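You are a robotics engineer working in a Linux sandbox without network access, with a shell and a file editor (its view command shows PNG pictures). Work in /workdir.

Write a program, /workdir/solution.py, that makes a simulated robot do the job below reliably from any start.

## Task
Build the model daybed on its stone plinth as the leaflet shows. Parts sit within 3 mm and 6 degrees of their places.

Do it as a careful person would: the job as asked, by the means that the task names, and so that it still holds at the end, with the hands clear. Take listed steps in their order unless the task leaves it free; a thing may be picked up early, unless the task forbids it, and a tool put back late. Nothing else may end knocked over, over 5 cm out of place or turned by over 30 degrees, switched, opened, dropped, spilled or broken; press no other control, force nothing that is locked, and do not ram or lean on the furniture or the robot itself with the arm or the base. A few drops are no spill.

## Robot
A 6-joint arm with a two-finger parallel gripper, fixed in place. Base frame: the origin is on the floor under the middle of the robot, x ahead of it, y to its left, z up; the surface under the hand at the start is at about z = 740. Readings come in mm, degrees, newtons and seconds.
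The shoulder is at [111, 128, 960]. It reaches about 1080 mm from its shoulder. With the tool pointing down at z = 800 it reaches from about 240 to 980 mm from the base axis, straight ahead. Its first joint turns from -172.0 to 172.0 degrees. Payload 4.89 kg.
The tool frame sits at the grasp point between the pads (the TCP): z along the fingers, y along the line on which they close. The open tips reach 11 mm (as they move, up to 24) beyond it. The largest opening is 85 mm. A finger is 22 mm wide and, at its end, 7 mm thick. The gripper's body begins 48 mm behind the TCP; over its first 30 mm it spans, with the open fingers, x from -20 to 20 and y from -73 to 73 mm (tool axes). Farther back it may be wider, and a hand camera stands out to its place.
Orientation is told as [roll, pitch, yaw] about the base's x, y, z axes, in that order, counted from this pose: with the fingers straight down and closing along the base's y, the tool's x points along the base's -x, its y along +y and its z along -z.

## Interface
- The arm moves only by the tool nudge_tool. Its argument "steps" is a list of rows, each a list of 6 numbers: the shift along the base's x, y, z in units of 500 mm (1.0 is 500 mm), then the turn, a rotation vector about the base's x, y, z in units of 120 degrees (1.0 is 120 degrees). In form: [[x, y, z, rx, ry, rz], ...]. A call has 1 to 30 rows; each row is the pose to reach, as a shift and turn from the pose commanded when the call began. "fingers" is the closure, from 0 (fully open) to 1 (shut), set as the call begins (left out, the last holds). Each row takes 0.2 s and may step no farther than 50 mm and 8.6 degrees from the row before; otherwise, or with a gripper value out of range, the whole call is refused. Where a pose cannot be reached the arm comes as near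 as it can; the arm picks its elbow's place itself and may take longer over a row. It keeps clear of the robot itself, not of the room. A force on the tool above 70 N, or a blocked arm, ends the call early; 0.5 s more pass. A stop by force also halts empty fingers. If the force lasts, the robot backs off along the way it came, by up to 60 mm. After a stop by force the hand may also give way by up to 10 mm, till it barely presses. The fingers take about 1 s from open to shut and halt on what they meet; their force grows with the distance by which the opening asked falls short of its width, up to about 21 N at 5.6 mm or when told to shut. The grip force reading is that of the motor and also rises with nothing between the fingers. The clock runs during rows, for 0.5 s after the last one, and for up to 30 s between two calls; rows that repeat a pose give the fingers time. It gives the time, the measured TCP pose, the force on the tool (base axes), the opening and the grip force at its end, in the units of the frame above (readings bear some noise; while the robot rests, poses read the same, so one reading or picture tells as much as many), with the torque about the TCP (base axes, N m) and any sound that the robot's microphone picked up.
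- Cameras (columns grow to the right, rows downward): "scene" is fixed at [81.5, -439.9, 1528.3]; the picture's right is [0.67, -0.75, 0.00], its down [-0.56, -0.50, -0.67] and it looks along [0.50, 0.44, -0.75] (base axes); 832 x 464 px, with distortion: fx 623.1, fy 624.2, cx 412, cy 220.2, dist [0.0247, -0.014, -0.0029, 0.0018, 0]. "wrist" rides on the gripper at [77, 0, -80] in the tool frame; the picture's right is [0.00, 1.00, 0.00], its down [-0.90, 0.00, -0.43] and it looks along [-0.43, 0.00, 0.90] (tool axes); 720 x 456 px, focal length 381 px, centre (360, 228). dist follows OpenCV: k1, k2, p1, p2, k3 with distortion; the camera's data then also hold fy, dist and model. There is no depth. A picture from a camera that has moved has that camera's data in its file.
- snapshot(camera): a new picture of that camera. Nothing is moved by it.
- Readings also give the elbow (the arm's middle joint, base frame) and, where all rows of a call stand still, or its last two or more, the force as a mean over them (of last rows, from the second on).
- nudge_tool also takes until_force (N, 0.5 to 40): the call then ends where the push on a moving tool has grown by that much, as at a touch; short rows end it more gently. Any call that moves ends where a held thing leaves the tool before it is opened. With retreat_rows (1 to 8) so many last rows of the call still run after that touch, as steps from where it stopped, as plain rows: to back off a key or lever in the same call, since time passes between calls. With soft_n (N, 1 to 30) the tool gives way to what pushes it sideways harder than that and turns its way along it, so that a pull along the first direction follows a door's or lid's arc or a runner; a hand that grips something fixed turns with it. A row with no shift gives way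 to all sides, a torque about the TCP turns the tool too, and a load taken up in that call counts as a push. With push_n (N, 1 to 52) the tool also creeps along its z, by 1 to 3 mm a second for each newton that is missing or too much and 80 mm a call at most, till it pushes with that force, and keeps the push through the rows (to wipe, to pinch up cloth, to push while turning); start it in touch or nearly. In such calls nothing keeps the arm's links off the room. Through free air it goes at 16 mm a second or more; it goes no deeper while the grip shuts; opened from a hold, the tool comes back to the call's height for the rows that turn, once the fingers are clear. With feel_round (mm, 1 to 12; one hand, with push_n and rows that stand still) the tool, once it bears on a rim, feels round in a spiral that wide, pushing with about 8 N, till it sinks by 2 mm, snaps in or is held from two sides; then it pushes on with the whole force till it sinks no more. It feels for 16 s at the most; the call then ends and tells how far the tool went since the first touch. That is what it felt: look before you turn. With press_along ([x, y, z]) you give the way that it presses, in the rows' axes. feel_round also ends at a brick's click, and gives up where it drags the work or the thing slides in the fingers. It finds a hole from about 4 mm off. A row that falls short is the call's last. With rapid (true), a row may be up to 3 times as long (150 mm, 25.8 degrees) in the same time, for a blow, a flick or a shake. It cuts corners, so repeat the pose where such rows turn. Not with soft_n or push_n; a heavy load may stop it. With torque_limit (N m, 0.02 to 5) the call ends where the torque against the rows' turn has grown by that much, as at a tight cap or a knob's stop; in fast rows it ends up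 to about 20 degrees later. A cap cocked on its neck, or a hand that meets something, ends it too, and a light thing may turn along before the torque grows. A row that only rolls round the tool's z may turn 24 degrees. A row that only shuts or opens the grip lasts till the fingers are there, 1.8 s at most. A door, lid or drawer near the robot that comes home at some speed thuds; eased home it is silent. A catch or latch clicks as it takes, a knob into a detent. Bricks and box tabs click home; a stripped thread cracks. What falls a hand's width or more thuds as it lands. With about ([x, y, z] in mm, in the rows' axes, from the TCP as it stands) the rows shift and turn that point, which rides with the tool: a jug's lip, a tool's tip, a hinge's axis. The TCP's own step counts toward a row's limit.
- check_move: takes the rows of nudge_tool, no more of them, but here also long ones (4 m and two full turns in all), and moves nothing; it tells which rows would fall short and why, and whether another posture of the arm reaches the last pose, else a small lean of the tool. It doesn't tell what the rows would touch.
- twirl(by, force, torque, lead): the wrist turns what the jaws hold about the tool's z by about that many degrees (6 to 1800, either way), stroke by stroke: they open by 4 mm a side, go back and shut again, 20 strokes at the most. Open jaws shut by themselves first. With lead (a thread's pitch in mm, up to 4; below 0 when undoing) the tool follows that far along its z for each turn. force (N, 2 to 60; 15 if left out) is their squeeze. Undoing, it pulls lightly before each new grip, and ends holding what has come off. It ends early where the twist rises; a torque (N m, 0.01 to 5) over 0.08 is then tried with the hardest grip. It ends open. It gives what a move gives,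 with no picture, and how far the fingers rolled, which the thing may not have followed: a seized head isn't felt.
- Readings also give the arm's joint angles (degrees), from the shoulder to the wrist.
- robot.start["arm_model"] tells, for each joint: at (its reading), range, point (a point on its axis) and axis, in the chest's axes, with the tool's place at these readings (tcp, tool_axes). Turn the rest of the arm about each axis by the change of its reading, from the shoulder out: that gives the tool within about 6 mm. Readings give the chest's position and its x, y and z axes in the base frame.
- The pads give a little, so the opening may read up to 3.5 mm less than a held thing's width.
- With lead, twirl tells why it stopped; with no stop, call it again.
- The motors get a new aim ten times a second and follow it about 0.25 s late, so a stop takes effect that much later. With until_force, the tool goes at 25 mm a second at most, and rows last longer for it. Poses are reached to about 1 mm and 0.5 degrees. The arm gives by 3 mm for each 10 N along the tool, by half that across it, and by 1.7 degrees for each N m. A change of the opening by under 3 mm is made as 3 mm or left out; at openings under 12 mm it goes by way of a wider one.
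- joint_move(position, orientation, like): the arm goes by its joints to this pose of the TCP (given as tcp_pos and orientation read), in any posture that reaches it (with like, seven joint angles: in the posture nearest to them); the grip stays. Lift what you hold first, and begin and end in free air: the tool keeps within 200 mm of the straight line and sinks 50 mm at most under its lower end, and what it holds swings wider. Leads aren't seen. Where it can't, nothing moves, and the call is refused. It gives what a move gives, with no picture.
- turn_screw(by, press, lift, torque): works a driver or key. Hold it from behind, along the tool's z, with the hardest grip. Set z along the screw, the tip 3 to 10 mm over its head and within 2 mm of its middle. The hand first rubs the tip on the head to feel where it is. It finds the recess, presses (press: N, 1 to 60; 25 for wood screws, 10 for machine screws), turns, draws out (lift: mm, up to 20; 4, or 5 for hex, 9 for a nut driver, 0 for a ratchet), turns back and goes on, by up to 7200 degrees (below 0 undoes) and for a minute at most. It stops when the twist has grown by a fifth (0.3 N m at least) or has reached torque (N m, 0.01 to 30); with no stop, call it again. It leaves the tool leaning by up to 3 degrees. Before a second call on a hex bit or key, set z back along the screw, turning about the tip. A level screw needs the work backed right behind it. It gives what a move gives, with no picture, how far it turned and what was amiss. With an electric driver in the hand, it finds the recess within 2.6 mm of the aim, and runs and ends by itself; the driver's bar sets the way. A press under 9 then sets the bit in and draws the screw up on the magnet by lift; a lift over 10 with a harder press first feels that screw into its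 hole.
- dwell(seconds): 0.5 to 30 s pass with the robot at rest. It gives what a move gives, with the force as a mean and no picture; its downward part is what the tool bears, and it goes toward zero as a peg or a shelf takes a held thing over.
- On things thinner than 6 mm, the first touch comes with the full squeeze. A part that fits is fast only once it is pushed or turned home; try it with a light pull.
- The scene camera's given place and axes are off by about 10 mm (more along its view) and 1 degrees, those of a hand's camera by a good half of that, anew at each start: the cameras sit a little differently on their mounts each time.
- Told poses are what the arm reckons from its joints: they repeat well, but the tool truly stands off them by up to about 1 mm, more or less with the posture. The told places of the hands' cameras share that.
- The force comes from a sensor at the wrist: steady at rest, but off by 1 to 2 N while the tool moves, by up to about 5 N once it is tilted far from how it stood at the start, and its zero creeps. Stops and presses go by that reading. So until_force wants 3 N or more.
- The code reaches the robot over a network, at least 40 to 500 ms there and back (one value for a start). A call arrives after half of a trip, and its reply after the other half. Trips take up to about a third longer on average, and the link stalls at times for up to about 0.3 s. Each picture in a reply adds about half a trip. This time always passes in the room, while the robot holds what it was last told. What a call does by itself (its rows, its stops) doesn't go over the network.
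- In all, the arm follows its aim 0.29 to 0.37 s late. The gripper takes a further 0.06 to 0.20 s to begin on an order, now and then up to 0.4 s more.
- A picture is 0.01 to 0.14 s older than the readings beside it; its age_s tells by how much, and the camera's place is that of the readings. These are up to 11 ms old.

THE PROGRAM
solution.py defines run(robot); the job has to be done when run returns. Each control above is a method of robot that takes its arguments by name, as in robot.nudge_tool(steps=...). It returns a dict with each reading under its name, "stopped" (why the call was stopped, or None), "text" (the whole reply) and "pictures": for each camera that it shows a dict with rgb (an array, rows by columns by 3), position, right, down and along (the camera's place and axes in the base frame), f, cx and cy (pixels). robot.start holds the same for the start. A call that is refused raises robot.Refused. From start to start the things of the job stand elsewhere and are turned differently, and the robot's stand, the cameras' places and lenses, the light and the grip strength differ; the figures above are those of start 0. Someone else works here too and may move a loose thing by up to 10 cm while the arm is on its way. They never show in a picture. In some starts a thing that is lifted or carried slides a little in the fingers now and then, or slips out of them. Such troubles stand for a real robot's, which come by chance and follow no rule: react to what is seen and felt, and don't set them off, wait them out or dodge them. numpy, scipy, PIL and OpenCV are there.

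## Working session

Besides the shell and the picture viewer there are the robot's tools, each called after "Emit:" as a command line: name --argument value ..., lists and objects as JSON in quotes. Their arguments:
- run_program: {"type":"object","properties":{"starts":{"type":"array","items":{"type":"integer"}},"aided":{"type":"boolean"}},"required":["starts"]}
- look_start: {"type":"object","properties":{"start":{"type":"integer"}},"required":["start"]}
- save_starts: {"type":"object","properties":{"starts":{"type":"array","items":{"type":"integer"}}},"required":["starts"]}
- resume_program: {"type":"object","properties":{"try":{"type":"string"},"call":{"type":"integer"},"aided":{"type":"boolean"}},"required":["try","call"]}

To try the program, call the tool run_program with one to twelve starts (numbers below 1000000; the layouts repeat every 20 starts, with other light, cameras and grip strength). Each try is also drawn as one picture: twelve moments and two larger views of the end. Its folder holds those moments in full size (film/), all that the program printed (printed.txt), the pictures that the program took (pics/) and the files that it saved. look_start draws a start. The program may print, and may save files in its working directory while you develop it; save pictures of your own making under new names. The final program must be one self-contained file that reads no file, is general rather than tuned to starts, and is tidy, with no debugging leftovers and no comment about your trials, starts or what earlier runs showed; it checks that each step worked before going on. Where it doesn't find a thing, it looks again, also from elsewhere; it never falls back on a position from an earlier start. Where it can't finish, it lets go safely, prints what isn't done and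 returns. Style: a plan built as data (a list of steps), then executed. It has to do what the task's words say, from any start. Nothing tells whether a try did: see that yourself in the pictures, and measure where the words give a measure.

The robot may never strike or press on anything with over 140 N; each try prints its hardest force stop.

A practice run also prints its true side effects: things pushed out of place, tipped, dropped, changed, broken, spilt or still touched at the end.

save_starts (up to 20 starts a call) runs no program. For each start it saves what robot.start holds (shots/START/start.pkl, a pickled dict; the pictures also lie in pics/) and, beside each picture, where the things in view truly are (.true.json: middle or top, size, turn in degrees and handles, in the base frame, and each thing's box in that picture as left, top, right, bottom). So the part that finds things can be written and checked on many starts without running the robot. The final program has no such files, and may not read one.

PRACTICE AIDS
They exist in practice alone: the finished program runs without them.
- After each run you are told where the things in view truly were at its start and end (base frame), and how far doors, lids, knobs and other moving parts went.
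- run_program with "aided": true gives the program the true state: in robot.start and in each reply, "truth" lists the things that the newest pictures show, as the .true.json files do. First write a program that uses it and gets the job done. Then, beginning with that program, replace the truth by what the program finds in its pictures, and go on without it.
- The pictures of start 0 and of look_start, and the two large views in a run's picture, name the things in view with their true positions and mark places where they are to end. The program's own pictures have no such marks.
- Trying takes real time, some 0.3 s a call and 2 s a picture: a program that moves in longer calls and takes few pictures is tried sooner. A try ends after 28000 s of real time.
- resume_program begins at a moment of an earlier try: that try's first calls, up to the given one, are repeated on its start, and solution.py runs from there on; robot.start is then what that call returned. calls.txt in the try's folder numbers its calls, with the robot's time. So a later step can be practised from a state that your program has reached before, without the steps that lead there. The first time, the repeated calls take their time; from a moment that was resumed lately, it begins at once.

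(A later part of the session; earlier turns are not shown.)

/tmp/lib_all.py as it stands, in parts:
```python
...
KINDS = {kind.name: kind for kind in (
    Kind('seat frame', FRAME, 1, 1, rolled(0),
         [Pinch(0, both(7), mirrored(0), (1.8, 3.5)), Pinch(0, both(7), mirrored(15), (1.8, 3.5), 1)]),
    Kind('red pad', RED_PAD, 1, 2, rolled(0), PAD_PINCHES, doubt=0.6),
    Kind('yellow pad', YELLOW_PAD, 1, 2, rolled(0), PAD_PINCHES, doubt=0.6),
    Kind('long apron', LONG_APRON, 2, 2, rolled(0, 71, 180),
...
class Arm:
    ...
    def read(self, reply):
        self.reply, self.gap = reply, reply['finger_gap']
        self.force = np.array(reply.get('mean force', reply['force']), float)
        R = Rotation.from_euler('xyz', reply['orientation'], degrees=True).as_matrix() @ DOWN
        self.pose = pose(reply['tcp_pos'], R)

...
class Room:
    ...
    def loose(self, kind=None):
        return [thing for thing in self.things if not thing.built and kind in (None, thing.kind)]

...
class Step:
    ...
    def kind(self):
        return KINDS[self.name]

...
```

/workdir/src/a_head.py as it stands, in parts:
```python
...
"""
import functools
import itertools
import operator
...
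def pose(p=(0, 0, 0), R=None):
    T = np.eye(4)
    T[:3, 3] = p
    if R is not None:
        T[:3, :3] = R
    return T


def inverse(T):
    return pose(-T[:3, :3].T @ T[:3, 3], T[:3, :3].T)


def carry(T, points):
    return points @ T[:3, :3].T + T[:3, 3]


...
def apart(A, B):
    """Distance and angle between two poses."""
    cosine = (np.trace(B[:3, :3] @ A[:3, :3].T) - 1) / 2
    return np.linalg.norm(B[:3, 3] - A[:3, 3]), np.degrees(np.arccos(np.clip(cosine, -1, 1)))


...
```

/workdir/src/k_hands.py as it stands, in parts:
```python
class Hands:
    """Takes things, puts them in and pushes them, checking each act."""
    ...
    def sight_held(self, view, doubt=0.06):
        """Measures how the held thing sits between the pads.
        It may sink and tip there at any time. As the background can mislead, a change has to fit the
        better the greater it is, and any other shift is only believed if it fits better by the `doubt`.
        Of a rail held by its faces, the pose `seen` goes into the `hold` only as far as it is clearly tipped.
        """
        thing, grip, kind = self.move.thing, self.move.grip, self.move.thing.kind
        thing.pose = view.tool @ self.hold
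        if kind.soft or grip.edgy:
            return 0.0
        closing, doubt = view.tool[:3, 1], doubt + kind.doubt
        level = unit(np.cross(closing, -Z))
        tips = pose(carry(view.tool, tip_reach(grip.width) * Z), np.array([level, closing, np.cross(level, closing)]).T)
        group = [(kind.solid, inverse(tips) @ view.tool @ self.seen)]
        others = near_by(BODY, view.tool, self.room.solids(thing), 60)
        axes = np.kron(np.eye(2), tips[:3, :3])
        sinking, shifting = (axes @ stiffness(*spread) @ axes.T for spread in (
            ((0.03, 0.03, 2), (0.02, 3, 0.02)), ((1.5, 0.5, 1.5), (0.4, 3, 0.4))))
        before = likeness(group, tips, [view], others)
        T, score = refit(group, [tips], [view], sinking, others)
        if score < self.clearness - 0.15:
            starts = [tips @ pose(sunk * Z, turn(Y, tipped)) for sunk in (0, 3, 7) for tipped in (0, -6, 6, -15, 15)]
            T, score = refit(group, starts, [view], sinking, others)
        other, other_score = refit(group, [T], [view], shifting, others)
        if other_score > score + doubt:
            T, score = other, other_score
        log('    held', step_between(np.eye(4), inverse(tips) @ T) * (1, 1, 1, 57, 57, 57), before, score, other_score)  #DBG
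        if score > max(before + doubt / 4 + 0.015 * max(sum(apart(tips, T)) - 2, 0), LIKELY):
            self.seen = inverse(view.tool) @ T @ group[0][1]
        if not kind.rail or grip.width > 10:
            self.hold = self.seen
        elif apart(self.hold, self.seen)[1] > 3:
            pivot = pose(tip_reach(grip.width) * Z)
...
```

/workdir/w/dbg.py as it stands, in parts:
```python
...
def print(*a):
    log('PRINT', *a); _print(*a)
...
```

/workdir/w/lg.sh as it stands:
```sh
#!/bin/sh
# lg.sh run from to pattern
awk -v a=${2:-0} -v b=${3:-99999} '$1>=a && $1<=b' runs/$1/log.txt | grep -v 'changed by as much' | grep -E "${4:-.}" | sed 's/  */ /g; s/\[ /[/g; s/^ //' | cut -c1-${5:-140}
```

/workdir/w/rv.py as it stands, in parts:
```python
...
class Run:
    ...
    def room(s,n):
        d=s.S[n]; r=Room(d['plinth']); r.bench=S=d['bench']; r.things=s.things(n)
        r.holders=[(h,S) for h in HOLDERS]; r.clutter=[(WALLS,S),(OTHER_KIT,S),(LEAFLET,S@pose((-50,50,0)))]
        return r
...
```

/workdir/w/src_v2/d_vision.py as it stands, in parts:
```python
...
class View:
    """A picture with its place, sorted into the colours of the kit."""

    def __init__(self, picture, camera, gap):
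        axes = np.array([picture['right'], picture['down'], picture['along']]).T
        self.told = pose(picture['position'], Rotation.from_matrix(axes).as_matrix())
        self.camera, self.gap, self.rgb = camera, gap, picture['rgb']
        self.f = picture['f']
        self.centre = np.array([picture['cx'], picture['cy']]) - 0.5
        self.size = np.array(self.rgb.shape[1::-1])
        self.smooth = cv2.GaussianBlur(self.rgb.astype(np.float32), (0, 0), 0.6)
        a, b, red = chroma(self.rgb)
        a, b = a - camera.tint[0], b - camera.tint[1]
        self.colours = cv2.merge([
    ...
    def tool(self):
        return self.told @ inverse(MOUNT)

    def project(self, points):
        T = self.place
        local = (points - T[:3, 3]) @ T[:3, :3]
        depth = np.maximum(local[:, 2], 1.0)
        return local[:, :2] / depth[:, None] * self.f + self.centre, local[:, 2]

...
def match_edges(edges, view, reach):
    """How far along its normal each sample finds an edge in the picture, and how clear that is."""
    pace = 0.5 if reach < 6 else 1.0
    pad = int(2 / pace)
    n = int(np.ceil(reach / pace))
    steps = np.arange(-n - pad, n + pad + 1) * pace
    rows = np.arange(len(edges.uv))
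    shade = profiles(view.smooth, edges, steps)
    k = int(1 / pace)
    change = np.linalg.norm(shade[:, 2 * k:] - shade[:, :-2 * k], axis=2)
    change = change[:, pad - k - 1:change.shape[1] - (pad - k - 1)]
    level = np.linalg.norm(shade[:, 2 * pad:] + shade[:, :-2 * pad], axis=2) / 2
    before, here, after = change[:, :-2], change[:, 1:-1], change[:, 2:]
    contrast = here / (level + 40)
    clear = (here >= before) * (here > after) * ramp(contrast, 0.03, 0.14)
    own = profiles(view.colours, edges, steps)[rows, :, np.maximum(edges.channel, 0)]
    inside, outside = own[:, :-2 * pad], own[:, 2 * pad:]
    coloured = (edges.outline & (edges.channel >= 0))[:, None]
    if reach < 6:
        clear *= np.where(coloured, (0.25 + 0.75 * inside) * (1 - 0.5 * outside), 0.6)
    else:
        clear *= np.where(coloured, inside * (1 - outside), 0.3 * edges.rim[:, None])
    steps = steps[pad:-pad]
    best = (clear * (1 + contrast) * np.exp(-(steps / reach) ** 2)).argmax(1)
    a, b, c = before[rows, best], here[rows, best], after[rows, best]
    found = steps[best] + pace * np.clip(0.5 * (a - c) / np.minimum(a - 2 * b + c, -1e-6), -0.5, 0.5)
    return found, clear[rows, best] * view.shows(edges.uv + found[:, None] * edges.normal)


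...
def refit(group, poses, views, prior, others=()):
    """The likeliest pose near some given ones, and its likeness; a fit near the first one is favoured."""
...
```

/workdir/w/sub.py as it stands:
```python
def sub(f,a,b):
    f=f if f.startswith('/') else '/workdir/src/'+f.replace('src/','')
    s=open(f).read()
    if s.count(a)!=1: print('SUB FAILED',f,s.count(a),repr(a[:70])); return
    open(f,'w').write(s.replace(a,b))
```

Emit:
run_program --starts '[50,52,54,56,60,62]'

```text
start 50: the program ran to its end; ended at 856 s after 511 calls; force stops 0; side effects: none; picture: runs/028_start50/film.png
truly, at the start (base frame, mm): stone plinth middle [518.0, 143.0, 748.0], turned 178.0 degrees; model leg middle [569.0, -282.0, 770.0], turned 113.0 degrees; model leg middle [718.0, -76.0, 770.0], turned -57.0 degrees; model leg middle [536.0, 22.0, 770.0], turned 143.0 degrees; model leg middle [795.0, -138.0, 773.0], turned 68.0 degrees; short apron middle [764.0, -269.0, 751.0], turned -13.0 degrees; long apron middle [700.0, 83.0, 756.0], turned -90.0 degrees; short apron middle [732.0, -177.0, 751.0], turned -80.0 degrees; long apron middle [750.0, 83.0, 756.0], turned -90.0 degrees; seat frame middle [659.0, 289.0, 746.0], turned 1.0 degrees; yellow model pad middle [715.0, 412.0, 746.0], turned -5.0 degrees; red model pad middle [464.0, 374.0, 746.0], turned 82.0 degrees; model backrest middle [805.0, 83.0, 764.0], turned -90.0 degrees; model armrest middle [555.0, -166.0, 760.0], turned 0.0 degrees; model armrest middle [555.0, -212.0, 760.0], turned 0.0 degrees; model bolster middle [390.0, -2.0, 747.0], turned -103.0 degrees
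truly, at the end (base frame, mm): stone plinth middle [518.0, 143.0, 748.0], turned 178.0 degrees; model leg middle [621.0, 95.0, 776.0], turned -91.0 degrees; model leg middle [413.0, 101.0, 776.0], turned -2.0 degrees; model leg middle [415.0, 191.0, 776.0], turned 89.0 degrees; long apron middle [517.0, 98.0, 785.0], turned -2.0 degrees; short apron middle [413.0, 146.0, 785.0], turned 88.0 degrees; seat frame middle [518.0, 144.0, 802.0], turned 178.0 degrees; yellow model pad middle [519.0, 163.0, 810.0], turned -2.0 degrees; red model pad middle [518.0, 125.0, 810.0], turned -2.0 degrees; model backrest middle [516.0, 96.0, 820.0], turned -2.0 degrees; model armrest middle [413.0, 152.0, 816.0], turned -92.0 degrees; model armrest middle [624.0, 146.0, 816.0], turned -92.0 degrees; model bolster middle [432.0, 147.0, 823.0], turned 178.0 degrees; model cushion middle [568.0, 142.0, 823.0], turned 179.0 degrees; model bolster middle [604.0, 141.0, 823.0], turned 178.0 degrees; model cushion middle [469.0, 145.0, 823.0], turned -92.0 degrees
Trying again: the long apron is not in the fingers
Trying again: the yellow pad is not in the fingers

start 52: the program ran to its end; ended at 811 s after 440 calls; force stops 0; side effects: none; picture: runs/028_start52/film.png
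truly, at the start (base frame, mm): stone plinth middle [646.0, 180.0, 748.0], turned -91.0 degrees; model leg middle [771.0, -88.0, 770.0], turned 142.0 degrees; model leg middle [518.0, 201.0, 770.0], turned 101.0 degrees; model leg middle [857.0, 40.0, 770.0], turned -105.0 degrees; model leg middle [801.0, -208.0, 770.0], turned 168.0 degrees; short apron middle [958.0, -109.0, 751.0], turned 95.0 degrees; long apron middle [750.0, 183.0, 756.0], turned -90.0 degrees; short apron middle [865.0, -42.0, 761.0], turned -90.0 degrees; long apron middle [800.0, 183.0, 756.0], turned -90.0 degrees; seat frame middle [661.0, 404.0, 746.0], turned -1.0 degrees; yellow model pad middle [741.0, 526.0, 746.0], turned 176.0 degrees; red model pad middle [437.0, 469.0, 746.0], turned -40.0 degrees; model backrest middle [855.0, 183.0, 764.0], turned -90.0 degrees; model armrest middle [605.0, -66.0, 760.0], turned 0.0 degrees; model armrest middle [605.0, -112.0, 760.0], turned 0.0 degrees; model bolster middle [440.0, -128.0, 747.0], turned 176.0 degrees
truly, at the end (base frame, mm): stone plinth middle [646.0, 180.0, 748.0], turned -91.0 degrees; model leg middle [602.0, 284.0, 776.0], turned 89.0 degrees; model leg middle [690.0, 75.0, 776.0], turned -1.0 degrees; model leg middle [600.0, 76.0, 776.0], turned -1.0 degrees; short apron middle [645.0, 75.0, 785.0], turned 179.0 degrees; long apron middle [692.0, 179.0, 785.0], turned 89.0 degrees; seat frame middle [646.0, 180.0, 802.0], turned -91.0 degrees; yellow model pad middle [627.0, 180.0, 810.0], turned 89.0 degrees; red model pad middle [665.0, 179.0, 810.0], turned -91.0 degrees; model backrest middle [694.0, 179.0, 820.0], turned 89.0 degrees; model armrest middle [643.0, 286.0, 816.0], turned -1.0 degrees; model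 armrest middle [639.0, 74.0, 816.0], turned -1.0 degrees; model bolster middle [644.0, 93.0, 823.0], turned -91.0 degrees; model cushion middle [646.0, 231.0, 823.0], turned -1.0 degrees; model bolster middle [647.0, 266.0, 823.0], turned 89.0 degrees; model cushion middle [646.0, 129.0, 823.0], turned 178.0 degrees

start 54: the program ran to its end; ended at 959 s after 486 calls; force stops 0; side effects: none; picture: runs/028_start54/film.png
truly, at the start (base frame, mm): stone plinth middle [633.0, 52.0, 748.0], turned -90.0 degrees; model leg middle [926.0, -234.0, 770.0], turned 118.0 degrees; model leg middle [650.0, -109.0, 770.0], turned 4.0 degrees; model leg middle [417.0, -38.0, 770.0], turned 29.0 degrees; model leg middle [694.0, -333.0, 770.0], turned 172.0 degrees; short apron middle [815.0, -192.0, 761.0], turned -90.0 degrees; long apron middle [836.0, 273.0, 751.0], turned -106.0 degrees; short apron middle [912.0, -284.0, 751.0], turned -165.0 degrees; long apron middle [800.0, 33.0, 756.0], turned -90.0 degrees; seat frame middle [644.0, 258.0, 746.0], turned 0.0 degrees; yellow model pad middle [661.0, 374.0, 746.0], turned -1.0 degrees; red model pad middle [612.0, 438.0, 746.0], turned 3.0 degrees; model backrest middle [855.0, 33.0, 764.0], turned -90.0 degrees; model armrest middle [605.0, -216.0, 760.0], turned 0.0 degrees; model armrest middle [605.0, -262.0, 760.0], turned 0.0 degrees; model bolster middle [702.0, -233.0, 747.0], turned -131.0 degrees
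truly, at the end (base frame, mm): stone plinth middle [633.0, 52.0, 748.0], turned -90.0 degrees; model leg middle [679.0, -52.0, 776.0], turned 90.0 degrees; model leg middle [587.0, 156.0, 776.0], turned 0.0 degrees; model leg middle [589.0, -52.0, 776.0], turned -180.0 degrees; short apron middle [634.0, -52.0, 785.0], turned -179.0 degrees; long apron middle [588.0, 52.0, 785.0], turned 91.0 degrees; seat frame middle [633.0, 51.0, 802.0], turned -90.0 degrees; yellow model pad middle [613.0, 52.0, 810.0], turned -90.0 degrees; red model pad middle [651.0, 51.0, 810.0], turned 90.0 degrees; model backrest middle [680.0, 51.0, 820.0], turned -90.0 degrees; model armrest middle [627.0, 158.0, 816.0], turned 1.0 degrees; model armrest middle [628.0, -55.0, 816.0], turned 0.0 degrees; model bolster middle [634.0, -35.0, 823.0], turned -90.0 degrees; model cushion middle [634.0, 2.0, 823.0], turned 90.0 degrees; model bolster middle [632.0, 138.0, 823.0], turned -89.0 degrees; model cushion middle [633.0, 102.0, 823.0], turned -89.0 degrees

start 56: the program ran to its end; ended at 909 s after 493 calls; force stops 0; side effects: none; picture: runs/028_start56/film.png
truly, at the start (base frame, mm): stone plinth middle [572.0, 163.0, 748.0], turned -92.0 degrees; model leg middle [412.0, -49.0, 770.0], turned 130.0 degrees; model leg middle [419.0, -181.0, 770.0], turned 111.0 degrees; model leg middle [721.0, -65.0, 770.0], turned -44.0 degrees; model leg middle [441.0, 220.0, 770.0], turned 39.0 degrees; short apron middle [939.0, -98.0, 751.0], turned 3.0 degrees; long apron middle [700.0, 183.0, 756.0], turned -90.0 degrees; short apron middle [814.0, -183.0, 751.0], turned 18.0 degrees; long apron middle [750.0, 183.0, 756.0], turned -90.0 degrees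; seat frame middle [509.0, 454.0, 746.0], turned 170.0 degrees; yellow model pad middle [796.0, 492.0, 746.0], turned 177.0 degrees; red model pad middle [631.0, 583.0, 746.0], turned -1.0 degrees; model backrest middle [805.0, 183.0, 764.0], turned -90.0 degrees; model armrest middle [555.0, -66.0, 760.0], turned 0.0 degrees; model armrest middle [555.0, -112.0, 760.0], turned 0.0 degrees; model bolster middle [664.0, -115.0, 747.0], turned 85.0 degrees
truly, at the end (base frame, mm): stone plinth middle [572.0, 163.0, 748.0], turned -92.0 degrees; model leg middle [613.0, 57.0, 776.0], turned -2.0 degrees; model leg middle [523.0, 61.0, 776.0], turned 178.0 degrees; short apron middle [569.0, 59.0, 785.0], turned -2.0 degrees; long apron middle [618.0, 162.0, 785.0], turned 88.0 degrees; seat frame middle [572.0, 164.0, 802.0], turned -92.0 degrees; yellow model pad middle [553.0, 165.0, 810.0], turned -92.0 degrees; red model pad middle [591.0, 163.0, 810.0], turned 88.0 degrees; model backrest middle [619.0, 161.0, 820.0], turned 88.0 degrees; model armrest middle [571.0, 269.0, 816.0], turned -2.0 degrees; model armrest middle [563.0, 58.0, 816.0], turned -2.0 degrees; model bolster middle [576.0, 250.0, 823.0], turned 87.0 degrees; model cushion middle [571.0, 113.0, 823.0], turned -3.0 degrees; model bolster middle [569.0, 77.0, 823.0], turned 88.0 degrees; model cushion middle [572.0, 212.0, 823.0], turned -93.0 degrees; model table middle [572.0, 163.0, 828.0], turned -92.0 degrees

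start 60: the program ran to its end; ended at 1380 s after 727 calls; force stops 0; side effects: none; picture: runs/028_start60/film.png
truly, at the start (base frame, mm): stone plinth middle [574.0, 81.0, 748.0], turned -91.0 degrees; model leg middle [697.0, -79.0, 770.0], turned 59.0 degrees; model leg middle [596.0, -344.0, 770.0], turned -73.0 degrees; model leg middle [818.0, -234.0, 770.0], turned -10.0 degrees; model leg middle [423.0, 185.0, 770.0], turned -143.0 degrees; short apron middle [561.0, -242.0, 751.0], turned -1.0 degrees; long apron middle [700.0, 83.0, 756.0], turned -90.0 degrees; short apron middle [815.0, -142.0, 761.0], turned -90.0 degrees; long apron middle [750.0, 83.0, 756.0], turned -90.0 degrees; seat frame middle [604.0, 307.0, 746.0], turned -5.0 degrees; yellow model pad middle [653.0, 415.0, 746.0], turned 3.0 degrees; red model pad middle [608.0, 500.0, 746.0], turned 1.0 degrees; model backrest middle [805.0, 83.0, 764.0], turned -90.0 degrees; model armrest middle [555.0, -166.0, 760.0], turned 0.0 degrees; model armrest middle [555.0, -212.0, 760.0], turned 0.0 degrees; model bolster middle [676.0, -182.0, 747.0], turned -48.0 degrees
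truly, at the end (base frame, mm): stone plinth middle [574.0, 81.0, 748.0], turned -91.0 degrees; model leg middle [531.0, 186.0, 776.0], turned 89.0 degrees; model leg middle [617.0, -24.0, 776.0], turned 89.0 degrees; model leg middle [527.0, -22.0, 776.0], turned 179.0 degrees; short apron middle [572.0, -24.0, 785.0], turned -1.0 degrees; seat frame middle [574.0, 82.0, 802.0], turned -91.0 degrees; yellow model pad middle [554.0, 82.0, 810.0], turned 89.0 degrees; red model pad middle [593.0, 82.0, 810.0], turned 89.0 degrees; model backrest middle [620.0, 81.0, 820.0], turned -91.0 degrees; model armrest middle [571.0, 187.0, 816.0], turned -1.0 degrees; model armrest middle [567.0, -24.0, 816.0], turned -1.0 degrees; model bolster middle [575.0, 167.0, 823.0], turned -91.0 degrees; model cushion middle [574.0, 132.0, 823.0], turned -1.0 degrees; model bolster middle [571.0, -5.0, 823.0], turned 89.0 degrees; model cushion middle [573.0, 31.0, 823.0], turned 179.0 degrees; model table middle [574.0, 81.0, 828.0], turned 89.0 degrees
Trying again: the long apron does not go in
Trying again: the long apron does not go in
Trying again: the seat frame is not in the fingers
Trying again: the red pad is not in the fingers
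Trying again: the armrest is not in the fingers

start 62: the program ran to its end; ended at 1174 s after 609 calls; force stops 0; side effects: none; picture: runs/028_start62/film.png
truly, at the start (base frame, mm): stone plinth middle [578.0, 191.0, 748.0], turned -89.0 degrees; model leg middle [402.0, 143.0, 770.0], turned -11.0 degrees; model leg middle [447.0, 77.0, 770.0], turned -30.0 degrees; model leg middle [726.0, -188.0, 770.0], turned 161.0 degrees; model leg middle [323.0, 113.0, 770.0], turned -164.0 degrees; short apron middle [765.0, -42.0, 761.0], turned -90.0 degrees; long apron middle [700.0, 183.0, 756.0], turned -90.0 degrees; short apron middle [855.0, -92.0, 751.0], turned -88.0 degrees; long apron middle [771.0, 182.0, 753.0], turned -94.0 degrees; seat frame middle [527.0, 408.0, 746.0], turned 3.0 degrees; yellow model pad middle [643.0, 517.0, 746.0], turned -7.0 degrees; red model pad middle [567.0, 585.0, 746.0], turned 2.0 degrees; model backrest middle [805.0, 183.0, 764.0], turned -90.0 degrees; model armrest middle [555.0, -66.0, 760.0], turned 0.0 degrees; model armrest middle [555.0, -112.0, 760.0], turned 0.0 degrees; model bolster middle [666.0, -97.0, 747.0], turned -82.0 degrees
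truly, at the end (base frame, mm): stone plinth middle [578.0, 191.0, 748.0], turned -89.0 degrees; model leg middle [536.0, 86.0, 776.0], turned 2.0 degrees; model leg middle [530.0, 294.0, 776.0], turned 2.0 degrees; model leg middle [626.0, 88.0, 776.0], turned 92.0 degrees; short apron middle [581.0, 87.0, 785.0], turned -179.0 degrees; long apron middle [623.0, 192.0, 785.0], turned 91.0 degrees; seat frame middle [577.0, 192.0, 802.0], turned -88.0 degrees; yellow model pad middle [558.0, 192.0, 810.0], turned 92.0 degrees; red model pad middle [596.0, 192.0, 810.0], turned 92.0 degrees; model backrest middle [625.0, 193.0, 820.0], turned -88.0 degrees; model armrest middle [576.0, 86.0, 816.0], turned 2.0 degrees; model armrest middle [569.0, 297.0, 816.0], turned 2.0 degrees; model bolster middle [580.0, 105.0, 823.0], turned -89.0 degrees; model cushion middle [579.0, 142.0, 823.0], turned -178.0 degrees; model bolster middle [575.0, 277.0, 823.0], turned 92.0 degrees; model cushion middle [576.0, 241.0, 823.0], turned 91.0 degrees
Trying again: the red pad is not in the fingers
Trying again: the red pad is not in the fingers
Trying again: there is no way to take the red pad
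Trying again: the cushion is not in the fingers
```

```bash
cd /workdir; for r in 50 52 54 56 60 62; do echo == $r; w/lg.sh 028_start$r 0 9999 '!lost|!CRASH|!sound|PRINT|park|shove|END' 150; done; w/lg.sh 028_start60 280 620 'STEP|took|held|in |in:|set down|PRINT|check long|found|confirm|pressed|inspect' 150
```

```text
== 50
329.1 #073 !lost long apron [749.63 82.64 815.41] goal [520.03 188.23 774.23] gap 0.00
330.6 #073 PRINT Trying again: the long apron is not in the fingers
460.7 #098 !lost yellow pad [716.05 412.34 745.99] goal [518.14 162.06 803.79] gap 0.00
464.2 #098 PRINT Trying again: the yellow pad is not in the fingers
856.4 #176 END cpu 142.92
== 52
810.7 #149 END cpu 106.08
== 54
553.0 #102 shove
959.1 #167 END cpu 135.13
== 56
285.6 #057 park short apron from [940. -98. 751.] cost 2.3 w70 tip[0, -2, 18] tilt 10/10 gaps 85/82 drop 0
535.2 #101 shove
909.3 #173 END cpu 131.12
== 60
287.2 #060 park short apron from [561. -242. 751.] cost 1.4 w70 tip[0, 2, 18] tilt 0/0 gaps 85/82 drop 0
456.7 #094 PRINT Trying again: the long apron does not go in
622.4 #130 PRINT Trying again: the long apron does not go in
715.0 #142 !lost seat frame [604.93 293.89 846.33] goal [573.07 80.09 795.56] gap 0.00
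716.8 #142 PRINT Trying again: the seat frame is not in the fingers
805.9 #156 shove
854.7 #162 !lost red pad [640.35 296.28 846.15] goal [591.7 80.62 803.99] gap 0.00
856.7 #162 PRINT Trying again: the red pad is not in the fingers
1119.5 #207 !lost armrest [569.82 222.64 859.77] goal [569.46 187.04 797.8 ] gap 0.00
1121.3 #207 PRINT Trying again: the armrest is not in the fingers
1181.2 #219 park armrest from [568. 250. 744.] cost 3.0 w17 tip[-37, -1, 18] tilt 0/30 gaps 35/29 drop 0
1227.5 #226 park armrest from [811. -210. 754.] cost 2.3 w67 tip[14, 4, 36] tilt 8/10 gaps 85/79 drop 0
1276.2 #233 park armrest from [766. -63. 745.] cost 2.9 w26 tip[33, 2, 23] tilt 2/30 gaps 33/38 drop 0
1379.8 #250 END cpu 179.66
== 62
471.2 #090 shove
521.3 #096 !lost red pad [610.48 329.25 845.41] goal [596.02 191.71 803.5 ] gap 0.00
523.0 #096 PRINT Trying again: the red pad is not in the fingers
593.4 #111 park red pad from [597. 208. 809.] cost 4.8 w37 tip[97, 0, 9] tilt 0/2 gaps 55/49 drop 0
606.7 #112 !lost red pad [596.27 208.73 808.67] goal [479.98 480.06 740.89] gap 0.00
610.6 #112 PRINT Trying again: the red pad is not in the fingers
627.6 #116 PRINT Trying again: there is no way to take the red pad
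656.9 #120 park red pad from [597. 190. 810.] cost 6.1 w38 tip[81, 0, 10] tilt 22/22 gaps 56/50 drop 0
930.0 #167 !lost cushion [575.58 241.05 845.98] goal [575.39 241.75 815.59] gap 14.00
931.7 #167 PRINT Trying again: the cushion is not in the fingers
1173.9 #213 END cpu 174.95
283.2 #059 in short 1.44 force [0.2 -0.7 6.6] at [0.54 0.44 -0.09 -0.09 0.2 0.21]
287.2 #060 inspect [-0.1 -0.03 0.42 -0.28 0.59 0.23] 0.99 1.03
287.2 #060 STEP short apron (104.40 0 34) None
301.7 #061 confirm [-0.36 -0.01 -0.1 ] 0.37 1.06
307.3 #061 took short 0.39 error [0.19 -0.08 0.49] gap 70.30 force [1.06 -0.91 0.71]
309.1 #062 held [-0. -0. 0.31 0. -0.98 -0. ] 0.91 0.94 0.95
313.7 #063 held [-0. 0. -0.11 0. 0.41 -0. ] 0.99 1.00 0.97
319.8 #063 set down -0.60 [-1.1 -0.9 3. ]
338.8 #067 STEP short apron (104.40 0 34) from [790. -142. 761.] cost 0.1 w18 tip[0, 0, 9] tilt 0/0 gaps 36/30 drop 0.0
344.3 #068 confirm [0.15 -0.18 0.02] 0.06 0.91
352.2 #068 took short 0.15 error [0.69 0.4 0.14] gap 17.90 force [0.45 -1.13 0.38]
354.0 #069 held [-0.72 0.01 -0.27 0.05 0.61 -0.3 ] 0.63 0.95 0.95
359.9 #070 held [-0. 0. -0.01 0. 0.01 0. ] 0.90 0.89 0.89
362.4 #071 held [-0. 0. -0.01 0. 0.04 0. ] 0.88 0.88 0.87
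366.2 #071 in short 0.86 force [0.5 -1.5 1.6] at [-0.43 0.22 0.86 -0.04 0.31 -0.15]
369.6 #072 inspect [-0.01 -0.15 0.06 -0.29 0.38 -0.09] 0.99 1.00
369.6 #072 STEP long apron (0 -45.60 34) from [749. 83. 756.] cost 0.5 w18 tip[40, 0, 11] tilt 0/0 gaps 36/30 drop 0.0
375.9 #073 confirm [0.78 0.1 0.27] 0.07 0.92
381.9 #073 took short 0.83 error [0.33 0.58 0.84] gap 17.90 force [0.57 -0.1 0.86]
383.7 #074 held [0.4 -0.05 0.39 0.01 -0.24 -0.33] 0.63 1.00 1.00
393.0 #075 held [0. 0.02 0. 0. 0.29 0.01] 0.87 0.87 0.92
395.7 #076 held [0.89 0.09 -0.44 0.01 0.31 0.04] 0.86 0.96 0.96
398.0 #077 held [1.35 -0.01 0.01 -0. 0.04 0. ] 0.80 0.91 0.91
400.7 #078 held [0.94 -0. 0.01 -0. -0.02 -0.01] 0.77 0.92 0.92
403.4 #079 held [0.01 0. -0.13 0. -0.42 -0. ] 0.80 0.84 0.87
406.1 #079 in short 16.44 force [-0.4 -0.7 0.2] at [0.21 0.03 16.72 0.44 -0.12 -0.11]
407.7 #080 held [0.48 -0.01 0.16 -0. 0.55 0.01] 0.78 0.88 0.88
410.0 #081 held [0.01 0.01 -0.3 0. -1.2 -0. ] 0.81 0.88 0.88
412.6 #082 held [0. 0. 0.22 0. 1.03 0. ] 0.87 0.90 0.89
415.0 #082 in short 16.21 force [0.8 -0.9 0.6] at [0.5 -0.4 15.88 -0.53 0.2 -0.06]
416.6 #083 held [-0.02 -0.01 0.31 -0. 0.26 0. ] 0.86 0.89 0.90
418.4 #084 held [0. -0.01 -0.16 -0. -0.62 -0. ] 0.82 0.85 0.89
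422.4 #084 in short 16.14 force [-0.2 -0.9 2. ] at [-0.23 0.24 15.89 0.03 -0.21 -0.04]
424.0 #085 held [0.62 -0. -0.1 -0. 0.25 0.02] 0.74 0.87 0.87
426.3 #086 held [0.01 0. -0.11 0. -0.28 -0. ] 0.88 0.88 0.88
430.1 #086 in short 15.94 force [0. -1.2 1.1] at [-0.88 -1.34 15.87 -0.11 0.19 -0.13]
431.7 #087 held [-0.74 0. -0.02 0. -0.07 0.01] 0.73 0.88 0.88
434.2 #088 held [0.9 -0.01 0.03 -0. 0.15 0.01] 0.75 0.91 0.91
436.8 #089 held [0.01 0. -0.06 0. -0.24 -0. ] 0.88 0.88 0.88
439.2 #090 held [-0. -0. 0.02 -0. 0.05 -0. ] 0.85 0.85 0.87
441.7 #091 held [0.01 0. -0.13 -0. -1.02 -0. ] 0.81 0.89 0.89
447.1 #091 in short 16.02 force [0.1 -0.7 1. ] at [0.64 -0.53 16.16 0.23 -0.01 -0.08]
448.7 #092 held [-0.63 -0.01 0.13 -0. 0.52 -0.01] 0.80 0.89 0.89
451.0 #093 held [0.01 0.01 -0.36 -0. -1.07 -0. ] 0.82 0.87 0.89
455.1 #093 in short 16.26 force [-0.8 -1.3 1.2] at [0.15 1.96 16.74 0.78 -0.02 0.02]
456.7 #094 held [-0. 0. 0.23 -0. 0.6 -0. ] 0.80 0.80 0.86
456.7 #094 PRINT Trying again: the long apron does not go in
465.6 #095 held [0. -0.02 0.17 -0. 0.4 -0.01] 0.83 0.83 0.84
470.7 #095 set down 0.66 [0.3 -1.1 1.4]
488.2 #099 check long apron [699.55 83.01 756. ] [0.11 0.74 0.56 -0. -0. 0.05] 1.00
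488.2 #099 STEP long apron (0 -45.60 34) from [700. 84. 756.] cost 0.5 w18 tip[40, 0, 11] tilt 0/0 gaps 36/30 drop 0.0
498.0 #100 confirm [0.08 -0.08 0.13] 0.09 0.92
504.0 #100 took short 0.08 error [-0.04 0.13 0.08] gap 17.90 force [0.66 -0.83 0. ]
505.8 #101 held [-0.18 -0.02 0.12 0. -0.15 -0.22] 0.89 1.00 1.00
515.1 #102 held [0. 0.02 0.82 0. 3.37 0. ] 0.67 0.90 0.93
517.7 #103 held [0. 0.01 -0.04 0. 0.01 -0. ] 0.92 0.92 0.91
521.1 #103 in short 0.65 force [0.4 -1.7 6.4] at [0.37 0.01 -0.8 -0.14 -0.2 0.12]
525.1 #104 inspect [-0.03 -0.39 -0.23 -0.14 0.27 0.07] 0.88 0.92
525.1 #104 STEP long apron (0 45.60 34) from [750. 87. 758.] cost 0.5 w18 tip[40, 0, 11] tilt 1/0 gaps 36/30 drop 0.0
532.6 #105 confirm [0.05 1.75 0.03] 0.09 0.89
539.0 #105 took short 0.05 error [-0.24 -0.38 0.16] gap 17.90 force [0. -1.47 1.29]
540.9 #106 held [0. -0.02 1.02 -0. 1.28 -0.01] 0.72 0.82 0.82
550.1 #107 held [-0. -0. 0.25 -0. 1.18 -0. ] 0.75 0.75 0.76
552.8 #108 held [1.87 0.03 -0.03 0. 0.68 -0.12] 0.73 0.85 0.85
555.2 #109 held [0. -0. -0.03 -0. 0.01 -0. ] 0.78 0.78 0.83
557.5 #110 held [-0. 0. 0.02 0. 0.18 -0. ] 0.77 0.77 0.85
560.0 #111 held [-0. -0. -0.01 -0. 0.16 -0. ] 0.77 0.77 0.79
564.2 #111 in short 16.59 force [-0.3 -1.1 1.7] at [0.63 0.55 16.31 -0.29 -0.3 0.08]
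565.8 #112 held [-0. -0.01 0.05 -0. 0.26 -0.01] 0.75 0.76 0.77
567.9 #113 held [0. -0.01 0.04 -0. 0.3 -0.01] 0.78 0.77 0.79
570.3 #114 held [0. -0.01 0.05 -0. 0.29 -0.01] 0.78 0.78 0.83
573.0 #114 in short 16.39 force [-0.4 -0.4 0.9] at [0.55 -0.51 16.26 -0.2 -0.4 -0.32]
574.6 #115 held [0. -0.01 0.06 -0. 0.36 -0.01] 0.77 0.76 0.83
576.7 #116 held [-0. -0.01 0.03 -0. 0.41 -0.01] 0.78 0.77 0.79
579.0 #117 held [0. -0. 0.03 -0. 0.45 -0.01] 0.77 0.78 0.78
582.8 #117 in short 16.55 force [-0.1 -0.9 1.4] at [-0.89 -0.46 16.42 -0.19 -0.1 0.08]
584.4 #118 held [0. -0.01 0.08 -0. 0.48 -0.01] 0.77 0.77 0.80
586.5 #119 held [0. -0.01 0.04 -0. 0.51 -0.01] 0.77 0.77 0.78
590.2 #119 in short 16.58 force [0.2 -0.6 1.2] at [-0.07 -0.43 16.66 0.11 0.09 0.04]
591.8 #120 held [1.56 -0. -0.04 0. 0.29 -0.07] 0.77 0.86 0.86
593.9 #121 held [0. 0. -0.04 0. -0.07 -0. ] 0.79 0.79 0.82
596.2 #122 held [0. 0. -0.03 0. 0.04 -0. ] 0.75 0.75 0.79
598.5 #123 held [-0. 0. -0.02 0. 0.08 -0. ] 0.77 0.77 0.82
600.9 #124 held [0. 0. -0.04 0. 0.08 -0. ] 0.76 0.76 0.82
604.7 #124 in short 16.54 force [0.8 -2.1 1.1] at [0.89 -0.95 16.43 -0.18 0.1 0.16]
606.3 #125 held [0. -0. -0.03 -0. 0.08 -0. ] 0.75 0.75 0.80
608.4 #126 held [-0. 0. -0.03 0. 0.16 -0. ] 0.78 0.78 0.83
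610.8 #127 held [-0. -0. -0.01 -0. 0.11 -0. ] 0.77 0.77 0.85
613.2 #128 held [-0. -0. -0.03 -0. 0.1 -0. ] 0.77 0.77 0.82
615.5 #129 held [0. -0. -0.02 -0. 0.17 -0. ] 0.78 0.78 0.81
```

```bash
cd /workdir && python3 w/rv.py 028_start60 74 75 76 79 106 107 108 111 -c 270 0 450 456 -k 2 -w 4
```

```text
(no output)
```

View /workdir/w/a.png

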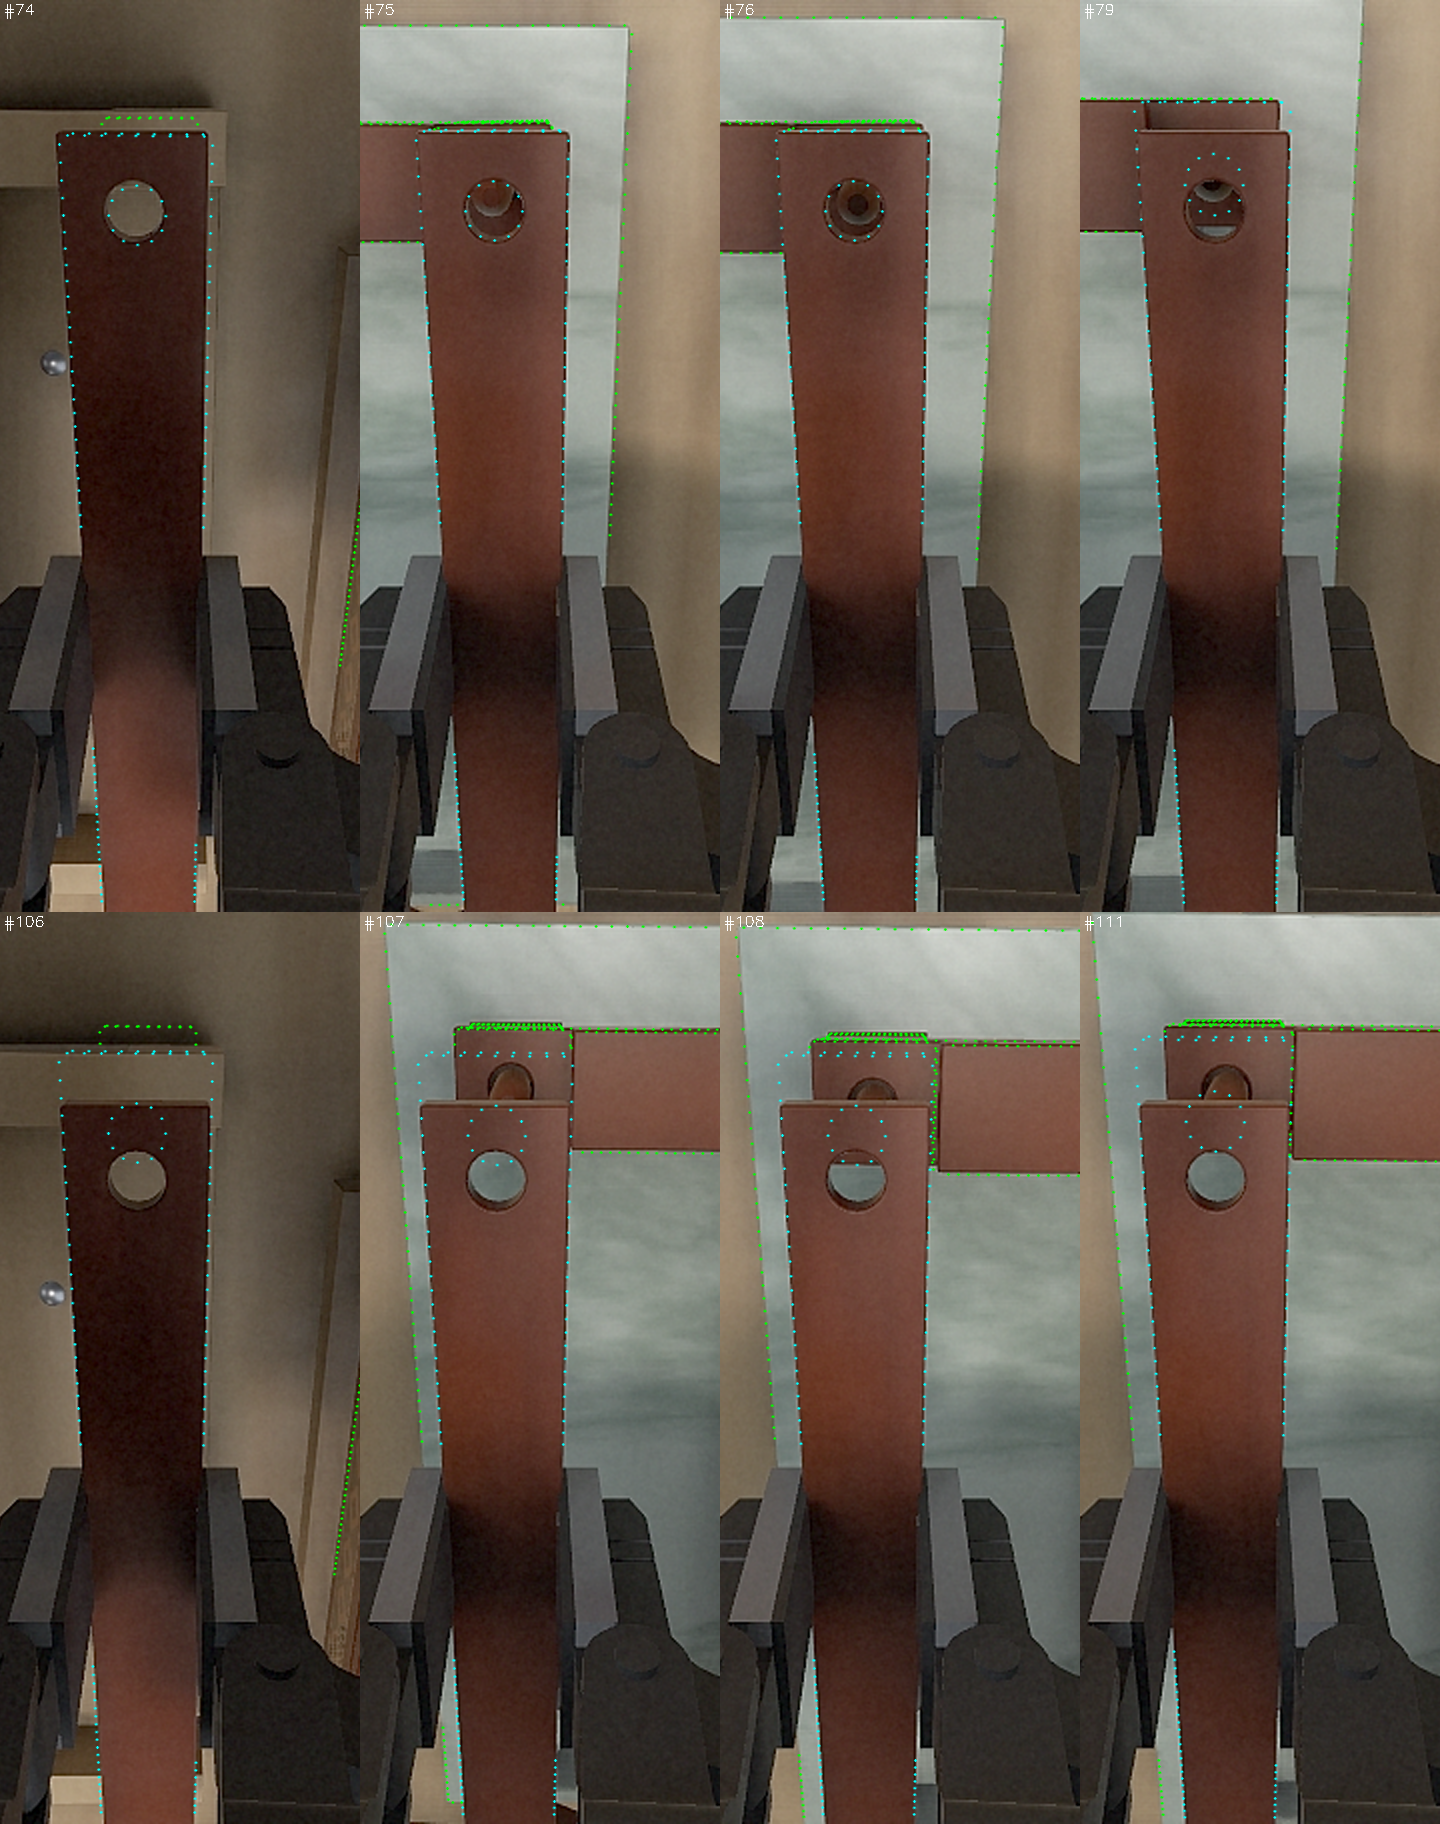

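```bash
cd /workdir && cp -r src w/src_v3 && python3 - <<'E'
import sys; sys.path.insert(0,'/workdir/w')
from sub import sub
sub('a_head.py','import functools\n','import copy\nimport functools\n')
sub('d_vision.py','''    """A picture with its place, sorted into the colours of the kit."""

''','''    """A picture with its place, sorted into the colours of the kit."""

    distrust = 0.5  # of an outline that has its own colour beyond it

''')
sub('d_vision.py','(1 - 0.5 * outside), 0.6)','(1 - view.distrust * outside), 0.6)')
sub('d_vision.py','''    def project(self, points):
''','''    def crowded(self):
        """This view, for a thing that is seen against others of its colour."""
        view = copy.copy(self)
        view.distrust = 0.0
        return view

    def project(self, points):
''')
sub('k_hands.py','''        closing, doubt = view.tool[:3, 1], doubt + kind.doubt
''','''        view, closing, doubt = view.crowded(), view.tool[:3, 1], doubt + kind.doubt
''')
sub('k_hands.py','''        other, other_score = refit(group, [T], [view], shifting, others)
''','''        starts = [T @ pose(by * X) for by in ((0, -4, 4, -8, 8) if kind.solid.radius > 50 else (0,))]
        other, other_score = refit(group, starts, [view], shifting, others)
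''')
E
cat > w/t26.py <<'E'
import sys; A=sys.argv[1:]; sys.argv=sys.argv[:1]
exec(open('/workdir/w/rv.py').read().split("if __name__")[0])
import re
from types import SimpleNamespace as NS
LINES=[]
def log(*a): LINES.append(a)
def dev(k,a,b):
    c=k.solid.corners; d=carry(inverse(b)@a,c)-c; return np.abs(d).max(0)
for name in A:
    R=Run(name); L=open(R.dir+'/log.txt').read().splitlines(); first=False; h=None; out=[]; worst=0
    def flush():
        global out,worst
        if out: print('D' if worst>1.0 else 'S',name,' | '.join(out[:7]),flush=True)
        out=[]; worst=0
    for l in L:
        m=re.match(r'\s*[\d.]+ #(\d+)\s+(\w+)',l)
        if not m: continue
        n,w=int(m[1]),m[2]
        if w=='took': first=True; flush()
        if w=='in' and out and len(out)<8: out.append('IN'+l.split()[4] if 'short' in l else 'BL')
        if w=='held' and n in R.S and R.S[n]['held'] and len(out)<7:
            nm,H,wd,goal=R.S[n]['held']; room=R.room(n); v=R.view(n); k=KINDS[nm]
            th=min(room.loose(k),key=lambda t:apart(t.pose,v.tool@H)[0])
            if first:
                h=Hands.__new__(Hands); h.hold=h.seen=H0=H; h.clearness=0.6; out.append(f'#{n} {nm[:7]} w{wd:.0f}')
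            if h is None: continue
            h.room=room; h.move=NS(thing=th,grip=NS(width=wd,edgy=False))
            s=h.sight_held(v,0.0 if first else 0.06)
            if first: h.clearness=s
            old=R.S[n+1]['held'][1] if n+1 in R.S and R.S[n+1]['held'] else None
            f=lambda T:'%.1f,%.1f'%(dev(k,T,H0)[:2].max(),dev(k,T,H0)[2])
            out.append('%.2f new %s old %s'%(s,f(h.hold),'-' if old is None else f(old)))
            if old is not None and not k.rail: worst=max(worst,dev(k,old,h.hold)[:2].max())
            first=False
    flush()
E
export OMP_NUM_THREADS=1 OPENBLAS_NUM_THREADS=1
(python3 w/t26.py $(ls runs | grep -E '^02[0-6]_' | grep -v 025 | grep -v 022) > w/t26a.txt 2>&1 &); time python3 w/t26.py $(ls runs | grep -E '^02[78]_') > w/t26b.txt 2>&1; while pgrep -f t26.py >/dev/null; do sleep 3; done; cat w/t26a.txt w/t26b.txt | cut -c1 | sort | uniq -c; grep -hv '^S' w/t26a.txt w/t26b.txt | cut -c3-260
```

```text
      6 D
    599 S
023_start5 #171 long ap w18 | 1.10 new 4.1,1.7 old 0.4,1.7 | 1.07 new 4.1,1.7 old -
027_start43 #66 long ap w18 | 1.00 new 0.3,1.5 old 0.3,1.6 | 0.87 new 0.3,1.5 old 1.4,1.8 | 0.88 new 0.3,1.5 old - | IN1.41
027_start45 #62 short a w18 | 0.82 new 1.1,9.0 old 1.1,9.7 | 0.80 new 1.1,9.0 old 0.6,7.7 | 0.82 new 1.1,9.4 old - | IN5.25
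027_start50 #30 leg w18 | 0.73 new 0.7,0.4 old 0.5,0.5 | 0.54 new 0.7,0.4 old 0.8,0.8 | 0.52 new 0.7,0.4 old - | IN0.68
028_start60 #74 long ap w18 | 1.00 new 0.8,0.7 old 0.8,0.7 | 0.95 new 0.8,0.7 old 0.8,0.7 | 0.96 new 0.8,0.7 old 1.3,0.1 | 0.94 new 0.8,0.7 old 2.7,0.2 | 0.97 new 0.8,0.7 old 3.6,0.2 | 0.94 new 0.8,0.7 old 3.7,1.0
028_start60 #106 long ap w18 | 0.93 new 6.3,4.7 old 0.3,4.5 | 0.96 new 6.3,4.7 old 0.3,4.5 | 0.95 new 6.3,4.7 old 2.4,6.3 | 0.96 new 6.3,4.7 old 2.4,6.3 | 0.96 new 6.3,4.7 old 2.4,6.3 | 0.95 new 6.3,4.7 old 2.4,6.3
real	2m5.814s
user	2m3.363s
sys	0m0.872s
```

```bash
cd /workdir && ls && wc -l src/*.py && cat final.sh build.sh
```

```text
build.sh
final.sh
pics
runs
shots
solution.py
src
start0
w
    94 src/a_head.py
   139 src/b_solid.py
   205 src/c_parts.py
   322 src/d_vision.py
   151 src/e_arm.py
   406 src/f_find.py
   131 src/g_room.py
   231 src/h_grip.py
    55 src/i_plan.py
   224 src/j_eyes.py
   277 src/k_hands.py
   153 src/l_job.py
  2388 total
#!/bin/sh
cd /workdir; cat src/*.py | grep -v '#DBG' > solution.py
python3 - <<'P'
import re,ast
s=open('/workdir/solution.py').read()
s=re.sub(r'\n{4,}','\n\n\n',s).rstrip()+'\n'
ast.parse(s); open('/workdir/solution.py','w').write(s)
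P
#!/bin/sh
# build.sh [extra files appended]
cd /workdir; cat src/*.py "$@" > solution.py; python3 -c "import ast;ast.parse(open('solution.py').read())"
```

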